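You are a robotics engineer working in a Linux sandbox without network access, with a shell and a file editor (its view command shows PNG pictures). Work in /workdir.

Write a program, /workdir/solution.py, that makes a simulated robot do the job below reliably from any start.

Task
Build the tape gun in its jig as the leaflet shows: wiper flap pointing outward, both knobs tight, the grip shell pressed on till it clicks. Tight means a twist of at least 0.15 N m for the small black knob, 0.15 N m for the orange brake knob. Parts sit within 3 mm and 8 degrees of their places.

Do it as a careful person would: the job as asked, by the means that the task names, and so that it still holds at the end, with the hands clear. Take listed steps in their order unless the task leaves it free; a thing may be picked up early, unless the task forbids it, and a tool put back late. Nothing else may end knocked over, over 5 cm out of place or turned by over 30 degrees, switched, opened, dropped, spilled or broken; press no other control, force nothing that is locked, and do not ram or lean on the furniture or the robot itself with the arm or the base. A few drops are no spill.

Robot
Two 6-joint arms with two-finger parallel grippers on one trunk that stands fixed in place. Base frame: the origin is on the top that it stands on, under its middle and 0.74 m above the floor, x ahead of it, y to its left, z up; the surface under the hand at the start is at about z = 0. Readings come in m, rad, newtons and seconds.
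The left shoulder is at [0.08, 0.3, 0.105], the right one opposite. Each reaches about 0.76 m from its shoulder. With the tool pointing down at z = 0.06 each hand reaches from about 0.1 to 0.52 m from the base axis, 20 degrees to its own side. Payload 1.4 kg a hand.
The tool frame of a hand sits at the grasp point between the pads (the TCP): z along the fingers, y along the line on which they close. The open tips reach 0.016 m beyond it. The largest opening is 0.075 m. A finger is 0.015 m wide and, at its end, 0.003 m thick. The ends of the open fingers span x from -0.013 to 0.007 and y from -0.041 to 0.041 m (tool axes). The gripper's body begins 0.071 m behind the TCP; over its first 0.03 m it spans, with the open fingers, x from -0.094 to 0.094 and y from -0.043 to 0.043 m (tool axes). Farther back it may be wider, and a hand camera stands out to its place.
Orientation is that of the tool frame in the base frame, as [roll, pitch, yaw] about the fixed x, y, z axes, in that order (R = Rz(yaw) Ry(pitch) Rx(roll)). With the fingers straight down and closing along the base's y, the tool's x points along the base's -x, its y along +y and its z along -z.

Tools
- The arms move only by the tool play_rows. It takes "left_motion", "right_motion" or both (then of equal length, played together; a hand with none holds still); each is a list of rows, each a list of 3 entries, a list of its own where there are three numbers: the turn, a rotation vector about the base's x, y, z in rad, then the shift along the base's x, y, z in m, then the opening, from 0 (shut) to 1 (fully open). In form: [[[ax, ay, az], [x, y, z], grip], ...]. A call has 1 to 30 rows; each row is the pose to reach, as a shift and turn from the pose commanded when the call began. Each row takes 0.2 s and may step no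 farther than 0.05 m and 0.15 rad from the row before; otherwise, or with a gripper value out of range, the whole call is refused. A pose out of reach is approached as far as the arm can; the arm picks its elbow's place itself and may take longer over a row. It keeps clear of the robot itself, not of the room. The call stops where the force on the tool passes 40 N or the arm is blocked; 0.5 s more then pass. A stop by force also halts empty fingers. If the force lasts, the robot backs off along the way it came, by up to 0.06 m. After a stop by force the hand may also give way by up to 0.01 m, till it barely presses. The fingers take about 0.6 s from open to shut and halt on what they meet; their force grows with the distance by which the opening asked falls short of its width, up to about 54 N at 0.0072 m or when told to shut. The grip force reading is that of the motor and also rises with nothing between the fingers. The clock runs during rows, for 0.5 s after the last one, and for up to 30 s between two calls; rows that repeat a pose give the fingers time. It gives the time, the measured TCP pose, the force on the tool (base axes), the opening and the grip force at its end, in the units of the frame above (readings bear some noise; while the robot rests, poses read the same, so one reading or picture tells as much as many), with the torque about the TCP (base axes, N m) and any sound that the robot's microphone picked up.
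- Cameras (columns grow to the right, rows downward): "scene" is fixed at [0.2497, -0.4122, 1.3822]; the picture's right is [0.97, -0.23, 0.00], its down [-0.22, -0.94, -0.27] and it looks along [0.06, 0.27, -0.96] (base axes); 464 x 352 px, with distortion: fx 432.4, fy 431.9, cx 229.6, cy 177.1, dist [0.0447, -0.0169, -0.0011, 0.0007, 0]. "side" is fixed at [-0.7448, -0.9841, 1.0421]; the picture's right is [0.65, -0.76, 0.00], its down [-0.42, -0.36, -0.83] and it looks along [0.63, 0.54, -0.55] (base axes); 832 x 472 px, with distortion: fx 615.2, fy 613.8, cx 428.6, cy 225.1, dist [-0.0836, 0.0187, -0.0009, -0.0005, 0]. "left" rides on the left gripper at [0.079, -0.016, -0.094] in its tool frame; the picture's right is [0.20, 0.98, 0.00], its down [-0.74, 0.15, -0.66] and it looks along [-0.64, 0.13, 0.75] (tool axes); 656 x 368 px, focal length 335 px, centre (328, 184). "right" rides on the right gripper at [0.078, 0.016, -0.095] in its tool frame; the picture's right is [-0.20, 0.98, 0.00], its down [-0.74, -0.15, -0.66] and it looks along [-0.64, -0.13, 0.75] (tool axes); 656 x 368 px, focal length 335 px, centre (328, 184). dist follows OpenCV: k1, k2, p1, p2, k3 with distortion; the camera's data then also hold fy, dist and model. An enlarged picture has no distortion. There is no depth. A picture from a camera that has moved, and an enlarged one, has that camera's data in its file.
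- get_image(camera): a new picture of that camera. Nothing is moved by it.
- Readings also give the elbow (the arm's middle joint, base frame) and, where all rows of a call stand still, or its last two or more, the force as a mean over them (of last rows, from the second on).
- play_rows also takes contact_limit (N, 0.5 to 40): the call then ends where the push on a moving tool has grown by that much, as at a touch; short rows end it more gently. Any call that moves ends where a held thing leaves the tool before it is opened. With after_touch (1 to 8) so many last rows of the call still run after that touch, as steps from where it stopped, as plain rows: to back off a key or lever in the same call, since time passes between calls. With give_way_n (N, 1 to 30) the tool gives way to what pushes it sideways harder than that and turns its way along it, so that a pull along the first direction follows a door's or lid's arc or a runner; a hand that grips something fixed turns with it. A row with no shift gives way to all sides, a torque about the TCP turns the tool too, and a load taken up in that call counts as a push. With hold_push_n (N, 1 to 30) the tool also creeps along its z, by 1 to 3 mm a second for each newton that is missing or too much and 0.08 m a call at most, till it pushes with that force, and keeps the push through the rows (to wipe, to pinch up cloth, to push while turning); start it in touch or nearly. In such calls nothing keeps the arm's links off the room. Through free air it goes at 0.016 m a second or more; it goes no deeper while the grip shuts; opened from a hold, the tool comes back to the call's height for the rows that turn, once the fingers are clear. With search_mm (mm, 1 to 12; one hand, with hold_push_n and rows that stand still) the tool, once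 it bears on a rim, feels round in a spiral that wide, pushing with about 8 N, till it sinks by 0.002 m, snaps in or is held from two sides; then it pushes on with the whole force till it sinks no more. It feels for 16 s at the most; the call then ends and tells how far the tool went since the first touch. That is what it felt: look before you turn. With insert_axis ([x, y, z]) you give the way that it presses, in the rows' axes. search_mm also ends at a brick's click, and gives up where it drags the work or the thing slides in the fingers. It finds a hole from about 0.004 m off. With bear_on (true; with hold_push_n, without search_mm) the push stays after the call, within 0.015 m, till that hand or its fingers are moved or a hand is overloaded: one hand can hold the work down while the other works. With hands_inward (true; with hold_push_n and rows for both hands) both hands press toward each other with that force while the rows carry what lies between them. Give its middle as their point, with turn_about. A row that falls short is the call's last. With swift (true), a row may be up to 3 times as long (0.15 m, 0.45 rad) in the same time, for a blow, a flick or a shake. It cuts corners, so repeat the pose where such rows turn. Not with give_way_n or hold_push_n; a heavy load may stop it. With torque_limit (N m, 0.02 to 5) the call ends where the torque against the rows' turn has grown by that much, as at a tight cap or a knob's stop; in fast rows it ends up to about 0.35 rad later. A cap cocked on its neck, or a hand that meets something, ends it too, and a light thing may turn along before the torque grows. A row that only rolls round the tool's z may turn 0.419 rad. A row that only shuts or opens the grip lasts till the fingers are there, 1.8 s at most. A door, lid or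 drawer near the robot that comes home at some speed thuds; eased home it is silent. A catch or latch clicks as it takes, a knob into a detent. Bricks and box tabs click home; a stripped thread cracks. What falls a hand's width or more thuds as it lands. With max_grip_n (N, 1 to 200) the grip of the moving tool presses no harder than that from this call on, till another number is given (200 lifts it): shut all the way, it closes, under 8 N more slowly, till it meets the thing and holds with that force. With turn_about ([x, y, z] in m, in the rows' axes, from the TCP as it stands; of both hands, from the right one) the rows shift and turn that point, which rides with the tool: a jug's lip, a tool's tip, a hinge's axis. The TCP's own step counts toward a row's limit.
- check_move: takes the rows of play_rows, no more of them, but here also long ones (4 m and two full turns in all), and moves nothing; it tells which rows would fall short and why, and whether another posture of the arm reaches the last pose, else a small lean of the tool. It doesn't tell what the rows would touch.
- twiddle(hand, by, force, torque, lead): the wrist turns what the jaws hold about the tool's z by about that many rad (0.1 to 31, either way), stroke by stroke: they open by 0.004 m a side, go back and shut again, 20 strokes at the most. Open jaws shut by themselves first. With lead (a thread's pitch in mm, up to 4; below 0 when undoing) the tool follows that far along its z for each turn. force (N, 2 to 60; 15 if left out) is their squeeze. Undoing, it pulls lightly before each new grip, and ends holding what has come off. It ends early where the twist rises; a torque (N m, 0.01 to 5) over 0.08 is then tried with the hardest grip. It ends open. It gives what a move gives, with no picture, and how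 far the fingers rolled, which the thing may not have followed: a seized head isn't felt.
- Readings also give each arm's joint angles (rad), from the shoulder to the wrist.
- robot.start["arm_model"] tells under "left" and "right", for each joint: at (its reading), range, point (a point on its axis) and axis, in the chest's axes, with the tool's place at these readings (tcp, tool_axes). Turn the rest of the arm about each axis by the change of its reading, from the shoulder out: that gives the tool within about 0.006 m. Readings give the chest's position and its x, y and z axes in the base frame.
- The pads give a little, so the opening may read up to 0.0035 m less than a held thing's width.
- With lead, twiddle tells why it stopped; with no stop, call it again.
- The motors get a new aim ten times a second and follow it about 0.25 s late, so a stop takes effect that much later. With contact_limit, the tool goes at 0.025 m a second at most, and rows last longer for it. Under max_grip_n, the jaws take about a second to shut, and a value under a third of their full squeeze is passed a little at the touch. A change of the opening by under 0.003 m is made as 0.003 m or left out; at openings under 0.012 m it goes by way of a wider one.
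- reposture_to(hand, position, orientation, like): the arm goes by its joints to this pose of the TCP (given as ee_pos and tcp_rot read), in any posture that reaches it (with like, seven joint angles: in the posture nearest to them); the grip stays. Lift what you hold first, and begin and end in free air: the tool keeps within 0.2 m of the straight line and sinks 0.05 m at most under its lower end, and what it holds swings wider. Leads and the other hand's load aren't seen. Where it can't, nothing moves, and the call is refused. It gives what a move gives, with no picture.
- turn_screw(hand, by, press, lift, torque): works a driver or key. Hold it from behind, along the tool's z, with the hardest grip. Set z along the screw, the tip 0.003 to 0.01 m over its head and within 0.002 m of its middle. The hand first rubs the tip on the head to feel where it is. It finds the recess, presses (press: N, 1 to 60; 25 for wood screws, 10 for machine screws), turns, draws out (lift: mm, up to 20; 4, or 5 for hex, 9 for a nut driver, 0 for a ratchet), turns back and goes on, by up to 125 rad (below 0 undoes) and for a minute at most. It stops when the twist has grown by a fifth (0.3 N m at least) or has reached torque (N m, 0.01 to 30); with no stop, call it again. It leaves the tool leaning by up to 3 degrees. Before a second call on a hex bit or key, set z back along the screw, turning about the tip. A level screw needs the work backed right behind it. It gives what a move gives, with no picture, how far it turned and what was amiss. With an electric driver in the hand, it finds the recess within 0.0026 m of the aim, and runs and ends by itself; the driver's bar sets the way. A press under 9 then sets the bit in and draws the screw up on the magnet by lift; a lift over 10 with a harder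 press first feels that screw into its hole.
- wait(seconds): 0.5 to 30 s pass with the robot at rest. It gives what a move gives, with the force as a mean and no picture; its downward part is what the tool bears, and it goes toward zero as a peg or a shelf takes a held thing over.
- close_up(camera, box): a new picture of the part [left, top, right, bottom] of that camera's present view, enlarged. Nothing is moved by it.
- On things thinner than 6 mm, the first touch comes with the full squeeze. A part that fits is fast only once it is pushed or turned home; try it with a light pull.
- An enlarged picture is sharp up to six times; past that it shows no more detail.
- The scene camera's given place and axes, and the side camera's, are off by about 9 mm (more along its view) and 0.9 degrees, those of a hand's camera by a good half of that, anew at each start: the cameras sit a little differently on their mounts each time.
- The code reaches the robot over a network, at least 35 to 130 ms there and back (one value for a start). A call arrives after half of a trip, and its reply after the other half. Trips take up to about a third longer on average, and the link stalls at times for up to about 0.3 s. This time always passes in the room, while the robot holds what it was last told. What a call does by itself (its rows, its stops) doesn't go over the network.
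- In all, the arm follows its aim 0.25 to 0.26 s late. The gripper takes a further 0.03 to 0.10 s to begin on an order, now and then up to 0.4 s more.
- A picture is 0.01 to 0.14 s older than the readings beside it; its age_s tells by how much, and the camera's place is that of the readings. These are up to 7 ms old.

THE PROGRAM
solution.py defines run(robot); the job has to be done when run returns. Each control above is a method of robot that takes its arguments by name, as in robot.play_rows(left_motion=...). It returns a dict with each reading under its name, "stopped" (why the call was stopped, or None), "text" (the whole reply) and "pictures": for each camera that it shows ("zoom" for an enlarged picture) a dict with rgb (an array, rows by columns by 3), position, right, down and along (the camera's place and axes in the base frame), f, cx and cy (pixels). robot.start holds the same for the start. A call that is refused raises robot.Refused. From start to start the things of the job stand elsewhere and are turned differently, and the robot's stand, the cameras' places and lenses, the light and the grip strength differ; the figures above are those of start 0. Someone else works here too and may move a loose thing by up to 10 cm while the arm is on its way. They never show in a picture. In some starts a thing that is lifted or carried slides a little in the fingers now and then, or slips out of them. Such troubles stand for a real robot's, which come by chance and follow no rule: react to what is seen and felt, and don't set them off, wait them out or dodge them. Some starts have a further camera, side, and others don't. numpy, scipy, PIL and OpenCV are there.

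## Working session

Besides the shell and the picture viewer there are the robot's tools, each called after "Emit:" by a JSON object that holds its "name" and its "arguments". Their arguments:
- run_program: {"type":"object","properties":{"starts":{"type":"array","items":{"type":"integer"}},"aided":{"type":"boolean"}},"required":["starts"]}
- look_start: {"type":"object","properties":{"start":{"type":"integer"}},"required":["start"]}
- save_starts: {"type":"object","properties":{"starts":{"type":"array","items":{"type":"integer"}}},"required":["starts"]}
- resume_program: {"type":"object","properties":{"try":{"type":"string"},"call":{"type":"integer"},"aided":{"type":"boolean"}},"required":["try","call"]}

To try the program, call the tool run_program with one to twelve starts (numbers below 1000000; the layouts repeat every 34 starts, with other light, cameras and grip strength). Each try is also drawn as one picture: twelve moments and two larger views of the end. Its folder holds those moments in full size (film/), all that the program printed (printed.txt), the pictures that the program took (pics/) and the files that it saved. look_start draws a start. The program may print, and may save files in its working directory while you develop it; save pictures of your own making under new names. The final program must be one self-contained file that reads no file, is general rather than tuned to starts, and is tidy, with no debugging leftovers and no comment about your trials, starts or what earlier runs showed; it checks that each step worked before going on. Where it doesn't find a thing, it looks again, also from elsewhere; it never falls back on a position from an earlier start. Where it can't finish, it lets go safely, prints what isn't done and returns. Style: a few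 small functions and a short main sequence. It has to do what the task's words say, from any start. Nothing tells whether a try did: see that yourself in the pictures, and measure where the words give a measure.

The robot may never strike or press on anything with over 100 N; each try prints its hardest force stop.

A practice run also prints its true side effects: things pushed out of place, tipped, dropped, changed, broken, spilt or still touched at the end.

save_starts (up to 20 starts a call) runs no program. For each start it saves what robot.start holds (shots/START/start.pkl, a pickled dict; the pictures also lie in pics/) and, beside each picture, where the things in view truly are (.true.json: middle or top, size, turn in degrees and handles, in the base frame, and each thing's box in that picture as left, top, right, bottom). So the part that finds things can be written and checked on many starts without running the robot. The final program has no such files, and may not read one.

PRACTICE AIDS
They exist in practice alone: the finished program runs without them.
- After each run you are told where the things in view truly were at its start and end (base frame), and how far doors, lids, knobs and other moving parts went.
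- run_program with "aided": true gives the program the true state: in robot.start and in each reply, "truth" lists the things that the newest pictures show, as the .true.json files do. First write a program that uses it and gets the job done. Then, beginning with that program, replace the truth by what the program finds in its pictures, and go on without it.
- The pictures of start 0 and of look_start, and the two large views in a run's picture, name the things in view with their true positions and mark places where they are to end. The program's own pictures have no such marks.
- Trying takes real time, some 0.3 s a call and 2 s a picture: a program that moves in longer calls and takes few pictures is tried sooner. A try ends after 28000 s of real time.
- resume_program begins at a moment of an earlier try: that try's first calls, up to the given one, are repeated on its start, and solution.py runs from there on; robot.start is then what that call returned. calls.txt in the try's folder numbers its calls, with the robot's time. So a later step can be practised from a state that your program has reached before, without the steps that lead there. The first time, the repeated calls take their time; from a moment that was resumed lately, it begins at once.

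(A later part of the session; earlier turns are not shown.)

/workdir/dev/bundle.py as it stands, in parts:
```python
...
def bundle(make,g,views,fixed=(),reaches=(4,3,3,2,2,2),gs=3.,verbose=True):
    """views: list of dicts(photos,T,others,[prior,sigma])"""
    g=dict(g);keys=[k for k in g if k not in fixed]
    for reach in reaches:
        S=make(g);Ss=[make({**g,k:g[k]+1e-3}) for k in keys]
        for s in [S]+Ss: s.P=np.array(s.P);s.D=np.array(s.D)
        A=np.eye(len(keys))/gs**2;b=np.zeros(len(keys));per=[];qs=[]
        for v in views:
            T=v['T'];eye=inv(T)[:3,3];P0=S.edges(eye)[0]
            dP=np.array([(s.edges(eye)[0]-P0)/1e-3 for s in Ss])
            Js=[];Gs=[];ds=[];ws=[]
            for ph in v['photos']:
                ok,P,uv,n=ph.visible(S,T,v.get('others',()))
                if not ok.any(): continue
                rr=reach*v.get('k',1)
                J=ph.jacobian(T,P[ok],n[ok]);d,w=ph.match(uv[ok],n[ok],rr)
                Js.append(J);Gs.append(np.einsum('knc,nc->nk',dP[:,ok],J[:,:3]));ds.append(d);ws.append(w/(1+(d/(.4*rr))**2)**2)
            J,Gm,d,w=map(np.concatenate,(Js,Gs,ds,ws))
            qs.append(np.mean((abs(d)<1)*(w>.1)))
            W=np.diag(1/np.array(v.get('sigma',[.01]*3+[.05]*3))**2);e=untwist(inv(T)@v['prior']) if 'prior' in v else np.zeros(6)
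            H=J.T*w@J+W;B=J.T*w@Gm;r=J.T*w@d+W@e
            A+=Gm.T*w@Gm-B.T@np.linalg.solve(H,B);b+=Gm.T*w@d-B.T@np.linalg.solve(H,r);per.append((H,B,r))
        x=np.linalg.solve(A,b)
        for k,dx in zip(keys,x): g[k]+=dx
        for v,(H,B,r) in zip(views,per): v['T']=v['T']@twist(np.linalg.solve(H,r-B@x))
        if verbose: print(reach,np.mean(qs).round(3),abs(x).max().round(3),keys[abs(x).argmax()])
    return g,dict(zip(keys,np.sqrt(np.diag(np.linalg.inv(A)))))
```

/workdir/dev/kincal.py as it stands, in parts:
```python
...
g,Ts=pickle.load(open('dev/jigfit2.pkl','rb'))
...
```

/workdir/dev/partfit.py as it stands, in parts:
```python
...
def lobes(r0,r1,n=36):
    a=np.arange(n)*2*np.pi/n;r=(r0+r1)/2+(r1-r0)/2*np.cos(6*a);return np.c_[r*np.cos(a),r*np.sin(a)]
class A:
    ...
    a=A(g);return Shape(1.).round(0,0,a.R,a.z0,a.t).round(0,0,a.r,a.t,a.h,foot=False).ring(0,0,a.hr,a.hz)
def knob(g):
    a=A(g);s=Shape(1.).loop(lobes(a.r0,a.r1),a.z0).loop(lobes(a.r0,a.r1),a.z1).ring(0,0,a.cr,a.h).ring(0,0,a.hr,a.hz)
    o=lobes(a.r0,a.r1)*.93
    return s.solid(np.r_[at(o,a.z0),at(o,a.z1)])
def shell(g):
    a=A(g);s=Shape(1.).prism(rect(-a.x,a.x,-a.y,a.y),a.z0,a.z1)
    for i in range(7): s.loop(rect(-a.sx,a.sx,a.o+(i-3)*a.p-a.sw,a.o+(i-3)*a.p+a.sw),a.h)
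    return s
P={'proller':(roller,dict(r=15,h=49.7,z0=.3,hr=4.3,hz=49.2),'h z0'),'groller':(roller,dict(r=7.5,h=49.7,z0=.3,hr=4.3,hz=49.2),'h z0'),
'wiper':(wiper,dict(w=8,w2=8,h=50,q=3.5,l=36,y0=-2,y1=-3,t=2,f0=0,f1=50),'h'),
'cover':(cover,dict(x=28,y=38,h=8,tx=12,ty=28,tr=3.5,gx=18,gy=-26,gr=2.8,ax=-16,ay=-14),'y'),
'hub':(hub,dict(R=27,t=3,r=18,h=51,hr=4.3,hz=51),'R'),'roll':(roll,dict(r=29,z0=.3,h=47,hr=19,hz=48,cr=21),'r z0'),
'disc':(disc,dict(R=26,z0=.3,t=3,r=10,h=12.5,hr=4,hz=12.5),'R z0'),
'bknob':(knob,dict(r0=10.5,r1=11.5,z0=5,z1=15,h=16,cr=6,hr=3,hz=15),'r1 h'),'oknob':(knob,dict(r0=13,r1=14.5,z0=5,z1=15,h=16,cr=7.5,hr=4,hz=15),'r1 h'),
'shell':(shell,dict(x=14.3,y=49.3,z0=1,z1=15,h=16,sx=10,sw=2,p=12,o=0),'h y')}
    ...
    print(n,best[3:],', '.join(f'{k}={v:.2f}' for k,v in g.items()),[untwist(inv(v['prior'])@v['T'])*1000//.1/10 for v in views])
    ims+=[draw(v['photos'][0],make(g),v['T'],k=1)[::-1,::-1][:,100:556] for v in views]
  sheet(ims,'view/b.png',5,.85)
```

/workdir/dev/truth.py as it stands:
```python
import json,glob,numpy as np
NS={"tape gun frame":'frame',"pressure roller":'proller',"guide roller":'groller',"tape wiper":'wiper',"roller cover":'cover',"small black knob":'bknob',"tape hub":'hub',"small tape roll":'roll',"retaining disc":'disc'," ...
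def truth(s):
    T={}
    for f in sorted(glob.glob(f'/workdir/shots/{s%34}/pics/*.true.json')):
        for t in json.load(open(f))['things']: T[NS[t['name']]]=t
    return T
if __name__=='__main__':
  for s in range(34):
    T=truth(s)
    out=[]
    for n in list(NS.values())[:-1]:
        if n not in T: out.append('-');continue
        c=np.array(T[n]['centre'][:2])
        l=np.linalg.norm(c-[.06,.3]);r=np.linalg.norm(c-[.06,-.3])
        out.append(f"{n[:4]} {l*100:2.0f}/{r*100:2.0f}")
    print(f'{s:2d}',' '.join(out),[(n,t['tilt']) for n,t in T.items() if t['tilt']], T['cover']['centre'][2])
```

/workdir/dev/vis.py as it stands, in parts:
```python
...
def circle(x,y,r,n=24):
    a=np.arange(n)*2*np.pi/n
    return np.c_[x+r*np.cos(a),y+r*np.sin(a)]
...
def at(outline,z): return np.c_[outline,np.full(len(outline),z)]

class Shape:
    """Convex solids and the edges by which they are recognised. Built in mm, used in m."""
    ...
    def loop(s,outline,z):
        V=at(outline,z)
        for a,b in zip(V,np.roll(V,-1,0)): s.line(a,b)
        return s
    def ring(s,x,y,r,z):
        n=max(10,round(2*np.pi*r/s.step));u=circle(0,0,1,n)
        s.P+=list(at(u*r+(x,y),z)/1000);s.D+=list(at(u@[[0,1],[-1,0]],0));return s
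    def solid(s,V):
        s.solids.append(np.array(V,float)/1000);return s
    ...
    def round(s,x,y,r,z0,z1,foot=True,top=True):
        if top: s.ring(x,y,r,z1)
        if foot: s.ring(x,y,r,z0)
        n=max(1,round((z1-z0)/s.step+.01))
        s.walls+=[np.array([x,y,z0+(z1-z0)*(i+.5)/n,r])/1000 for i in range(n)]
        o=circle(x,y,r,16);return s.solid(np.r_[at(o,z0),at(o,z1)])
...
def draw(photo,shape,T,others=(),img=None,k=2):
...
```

View /workdir/view/a.png

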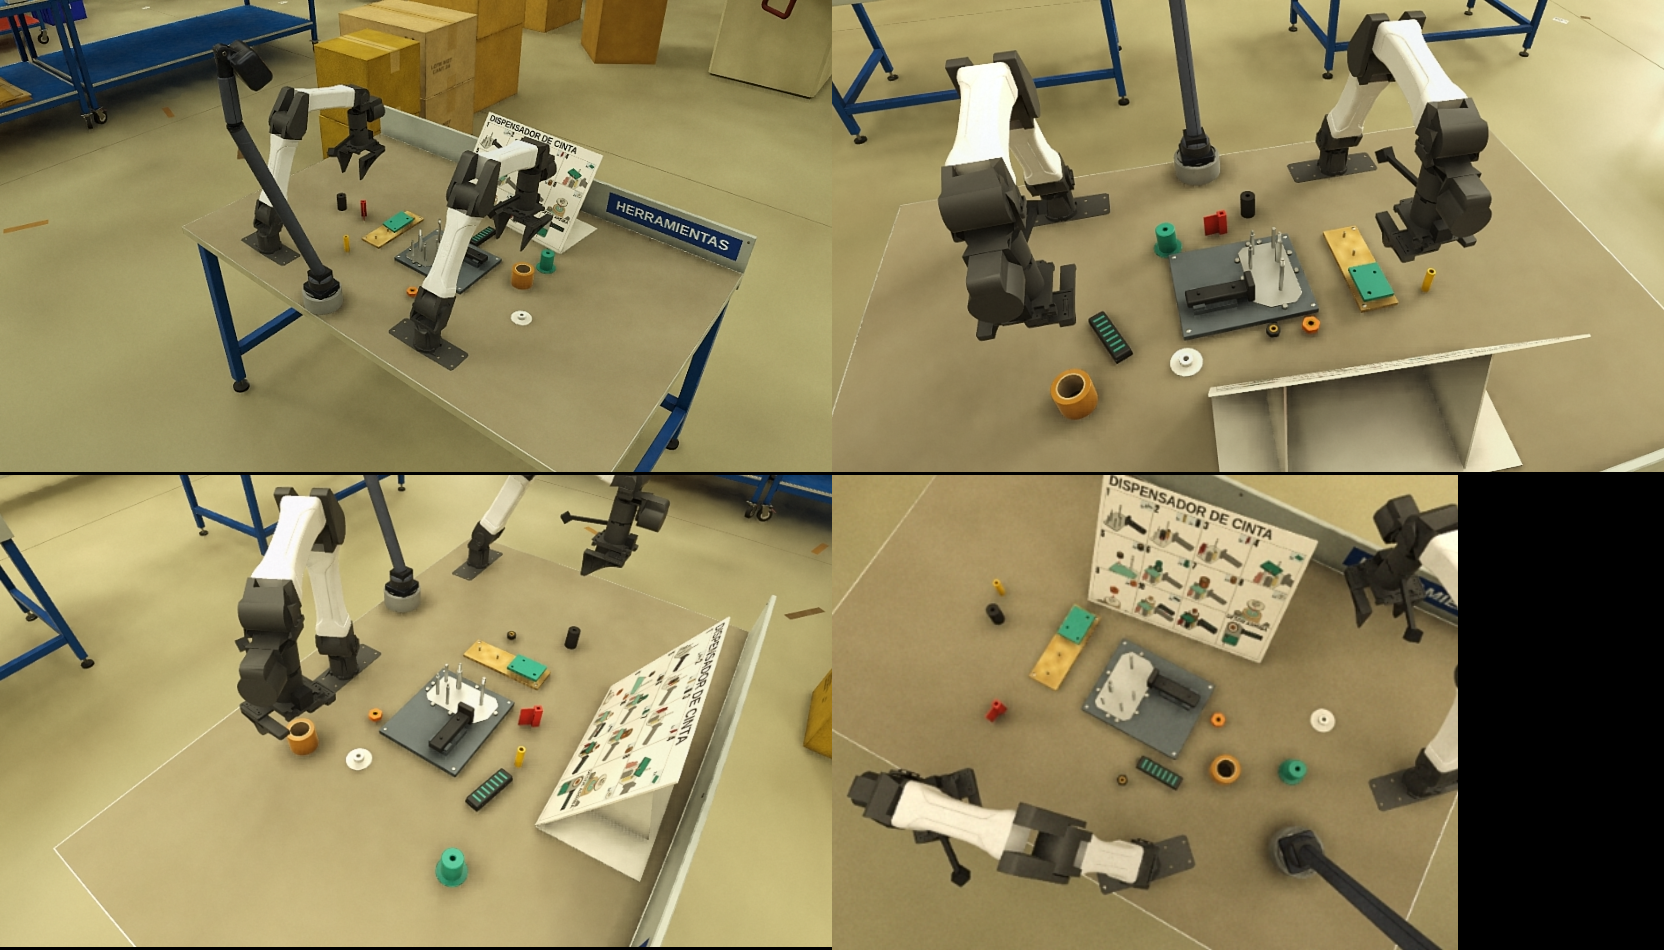

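```bash
cd /workdir; cat > dev/t.py <<'E'
import sys;sys.path.insert(0,'dev')
from util import *
from vis import *
from truth import truth
print([tuple(((np.array(truth(s)['cover']['centre'])-truth(s)['frame']['centre'])[:2]*1000).round().astype(int).tolist()) for s in range(34) if 'frame' in truth(s)])
for s in (6,13,16): print(truth(s)['wiper'])
print(truth(10)['cover'])
print({k:round(float(v),2) for k,v in pickle.load(open('dev/jigfit2.pkl','rb'))[0].items()})
print([(s,[n for n in 'frame proller groller wiper cover hub roll disc bknob oknob shell leaflet'.split() if n not in truth(s)]) for s in range(34) if len(truth(s))<12])
E
python3 dev/t.py
sed -i 's/    s=Shape(1.).loop(lobes/XX/' dev/partfit.py
python3 - <<'E'
import re
s=open('/workdir/dev/partfit.py').read()
a=s.index('def knob(g):');b=s.index('def shell(g):')
s=s[:a]+'''def knob(g):
    a=A(g);s=Shape(5.).loop(lobes(a.r0,a.r1,72),a.z0).loop(lobes(a.r0,a.r1,72),a.z1);s.step=1.;s.ring(0,0,a.cr,a.h).ring(0,0,a.hr,a.hz)
    o=circle(0,0,a.r0*.97,16)
    return s.solid(np.r_[at(o,a.z0),at(o,a.z1)])
'''+s[b:]
s=s.replace("dict(R=27,t=3,r=18,h=51,hr=4.3,hz=51),'R'","dict(R=27,t=2.7,r=18.2,h=51.3,hr=4.3,hz=51.3),'R t'").replace("dict(R=26,z0=.3,t=3,r=10,h=12.5,hr=4,hz=12.5),'R z0'","dict(R=26,z0=.3,t=2.7,r=11,h=12.5,hr=4.4,hz=12.5),'R z0 t'")
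s=s.replace("dict(r0=10.5,r1=11.5,z0=5,z1=15,h=16,cr=6,hr=3,hz=15),'r1 h'","dict(r0=10.3,r1=11.5,z0=1,z1=15,h=16,cr=6.2,hr=3.1,hz=15.4),'r1 h'").replace("dict(r0=13,r1=14.5,z0=5,z1=15,h=16,cr=7.5,hr=4,hz=15),'r1 h'","dict(r0=13,r1=14.5,z0=1,z1=15,h=16,cr=7.3,hr=4.1,hz=15.4),'r1 h'")
s=s.replace("dict(w=8,w2=8,h=50,q=3.5,l=36,y0=-2,y1=-3,t=2,f0=0,f1=50),'h'","dict(w=8,w2=8,h=50,q=3.7,l=36,y0=-3,y1=-3,t=2,f0=1,f1=49),'h w'")
s=s.replace("dict(x=28,y=38,h=8,tx=12,ty=28,tr=3.5,gx=18,gy=-26,gr=2.8,ax=-16,ay=-14),'y'","dict(x=28,y=38,h=8,tx=14,ty=26,tr=3.6,gx=20,gy=-28,gr=3.06,ax=-14,ay=-16),'y h'")
s=s.replace("ims+=[draw(v['photos'][0],make(g),v['T'],k=1)[::-1,::-1][:,100:556] for v in views]","ims+=[draw(v['photos'][0],make(g),v['T'],k=2)[::-1,::-1][:,300:1012] for v in views if n in('wiper','hub','disc','bknob','oknob','shell')]").replace("'view/b.png',5,.85","'view/b.png',4,.65")
open('/workdir/dev/partfit.py','w').write(s)
s=open('/workdir/dev/bundle.py').read()
s=s.replace("Ss=[make({**g,k:g[k]+1e-3}) for k in keys]","Ss=[make({**g,k:g[k]+1e-5}) for k in keys]").replace("-P0)/1e-3","-P0)/1e-5")
open('/workdir/dev/bundle.py','w').write(s)
E
python3 dev/partfit.py
```

```text
[(37, 224), (69, 224), (69, 224), (37, 222), (74, 221), (33, 224), (69, 224), (68, 224), (64, 218), (36, 224), (35, 228), (72, 226), (69, 224), (41, 226), (68, 228), (35, 227), (69, 224), (69, 224), (64, 217), (69, 224), (35, 223), (77, 219), (38, 224), (50, 220), (38, 229), (77, 222), (71, 217), (69, 224), (69, 224), (63, 218), (69, 224), (68, 218), (42, 230)]
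{'name': 'tape wiper', 'centre': [0.264, -0.03, 0.008], 'size': [0.044, 0.016, 0.05], 'yaw': 162.0, 'tilt': 90, 'foot_top_z': [0.0, 0.016], 'box': [502, 230, 528, 250]}
{'name': 'tape wiper', 'centre': [0.25, 0.253, 0.009], 'size': [0.044, 0.016, 0.05], 'yaw': -178.0, 'tilt': 90, 'foot_top_z': [0.0, 0.018], 'box': [485, 187, 515, 209]}
{'name': 'tape wiper', 'centre': [0.317, 0.016, 0.011], 'size': [0.044, 0.016, 0.05], 'yaw': 23.0, 'tilt': 90, 'foot_top_z': [0.0, 0.021], 'box': [516, 293, 558, 325]}
{'name': 'roller cover', 'centre': [0.329, 0.194, 0.019], 'size': [0.056, 0.076, 0.008], 'yaw': -91.0, 'tilt': 10, 'foot_top_z': [0.008, 0.03], 'box': [500, 257, 530, 284]}
{'bx0': -93.37, 'bx1': 95.32, 'by0': -115.36, 'by1': 118.59, 'bz': 11.47, 'pz': 15.0, 'px1': 73.91, 'py1': 99.92, 'py0': 12.01, 'a0': 83.85, 'a1': 39.23, 'a2': 55.93, 'a3': -61.91, 'a4': 24.04, 'a5': 90.07, 'a6': -64.09, 'a7': 57.87, 'sx': 41.06, 'sy': 66.01, 'sr': 3.86, 'sz': 92.0, 'sz0': 82.0, 'tx': -26.0, 'ty': 80.0, 'tr': 5.86, 'tz': 66.86, 'tr2': 2.95, 'tz2': 86.0, 'qx': -60.01, 'qy': 79.94, 'qr': 2.76, 'qz': 66.84, 'ax': -53.98, 'ay': 37.94, 'ar': 3.7, 'az': 66.48, 'ar2': 2.3, 'az2': 74.0, 'gx': -20.0, 'gy': 26.0, 'p0x': 79.31, 'p0y': 61.99, 'p1x': 5.79, 'p1y': 105.62, 'p2x': -39.19, 'p2y': 105.69, 'p3x': 0.7, 'p3y': 6.62, 'p4x': -44.22, 'p4y': 6.48, 'p5x': -79.67, 'p5y': 58.18, 'p6x': -79.54, 'p6y': 36.17, 'pr': 4.62, 'pr2': 3.6, 'pt': 17.86, 'w0': -84.17, 'w1': 85.56, 'w2': -106.0, 'w3': 109.95, 'wr': 3.17, 'wz': 12.47, 'hx0': 21.88, 'hx1': 49.73, 'hy0': -98.74, 'hz0': 25.64, 'hz1': 38.93, 'cx0': 18.86, 'cx1': 53.02, 'cy0': 4.76, 'cy1': 16.12, 'cz': 55.07, 'kx': 36.46, 'k1': -18.16, 'k2': -78.22, 'kz': 44.67, 'kr': 2.84, 'str': 2.98, 'ttr': 1.96, 'ttz': 88.3}
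[(2, ['leaflet']), (3, ['leaflet']), (12, ['frame']), (18, ['leaflet']), (33, ['leaflet'])]
proller (np.int64(0), 0) r=15.27, h=49.70, z0=0.30, hr=4.30, hz=49.20 [array([-3.4, -0.3, -1.7, -9.1,  4.8, -0.1]), array([-3.5, -3.5, -0.4, -9. ,  7.2, -0.1])]
groller (np.int64(180), 0) r=7.47, h=49.70, z0=0.30, hr=4.30, hz=49.20 [array([ 1.6,  0.5, -1.3,  0.1, -3.8,  0. ]), array([-0.9,  1. , -0.5,  2.1,  0.5,  0. ])]
wiper (np.int64(0), 0) w=8.00, w2=7.99, h=50.00, q=3.69, l=35.78, y0=-1.15, y1=-0.93, t=-0.00, f0=0.63, f1=50.22 [array([-3.1,  0.6, -1.7, -1.9,  5. ,  7.3]), array([-4. , -1.1, -1.6, -2.5,  6.8,  0.4])]
cover (np.int64(0), 10) x=27.95, y=38.00, h=8.00, tx=14.08, ty=26.01, tr=3.67, gx=20.05, gy=-28.14, gr=3.06, ax=-14.07, ay=-16.11 [array([-0.5,  1.3, -0.1,  6.9, 10.5,  5.1]), array([-2.5,  1.8, -0.6, 15.7, 15.4,  5.1])]
hub (np.int64(0), 0) R=27.00, t=2.70, r=18.24, h=50.55, hr=4.53, hz=50.63 [array([-2.6, -1. , -1.4, -3.6,  3.7,  0. ]), array([ 2.9,  0.9, -0.7,  2.7, -4.8,  0. ])]
roll (np.int64(0), 0) r=29.00, z0=0.30, h=46.86, hr=18.86, hz=47.57, cr=21.21 [array([ 1.5,  2.2,  0.6,  0.1, -4.9,  0. ]), array([ 2.1,  2.2,  0.7,  1.1, -1.4, -0.1])]
disc (np.int64(0), 0) R=26.00, z0=0.30, t=2.70, r=10.93, h=12.35, hr=4.49, hz=12.60 [array([ 0.9, -0.2, -0.3, -3.9, -0.2,  0. ]), array([-1.5,  0.8,  0.2,  0.4,  0.8, -0.1])]
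bknob (np.int64(330), 0) r0=10.29, r1=11.50, z0=2.04, z1=15.72, h=16.00, cr=6.77, hr=3.29, hz=15.32 [array([-2.9, -1.3, -3.7, -1.5, -2.5, 18.3]), array([ 0.3, -0.7,  1.1, -0.9,  1. , 13.5])]
oknob (np.int64(30), 0) r0=13.21, r1=14.50, z0=2.05, z1=14.98, h=16.00, cr=7.56, hr=4.28, hz=15.22 [array([-1.3, -0.3,  4.5, -2.6, -1.5,  6.3]), array([ 0.8,  0.7,  4.8,  2.7, -1.9,  5.3])]
shell (np.int64(0), 0) x=13.65, y=49.30, z0=-3.08, z1=14.95, h=16.00, sx=10.14, sw=1.96, p=12.08, o=0.53 [array([ 2.4, -0.8,  0.4, -0.3,  2.5,  2.8]), array([-3. ,  1.6,  1.4,  0.3,  1.9, -1.3])]
```

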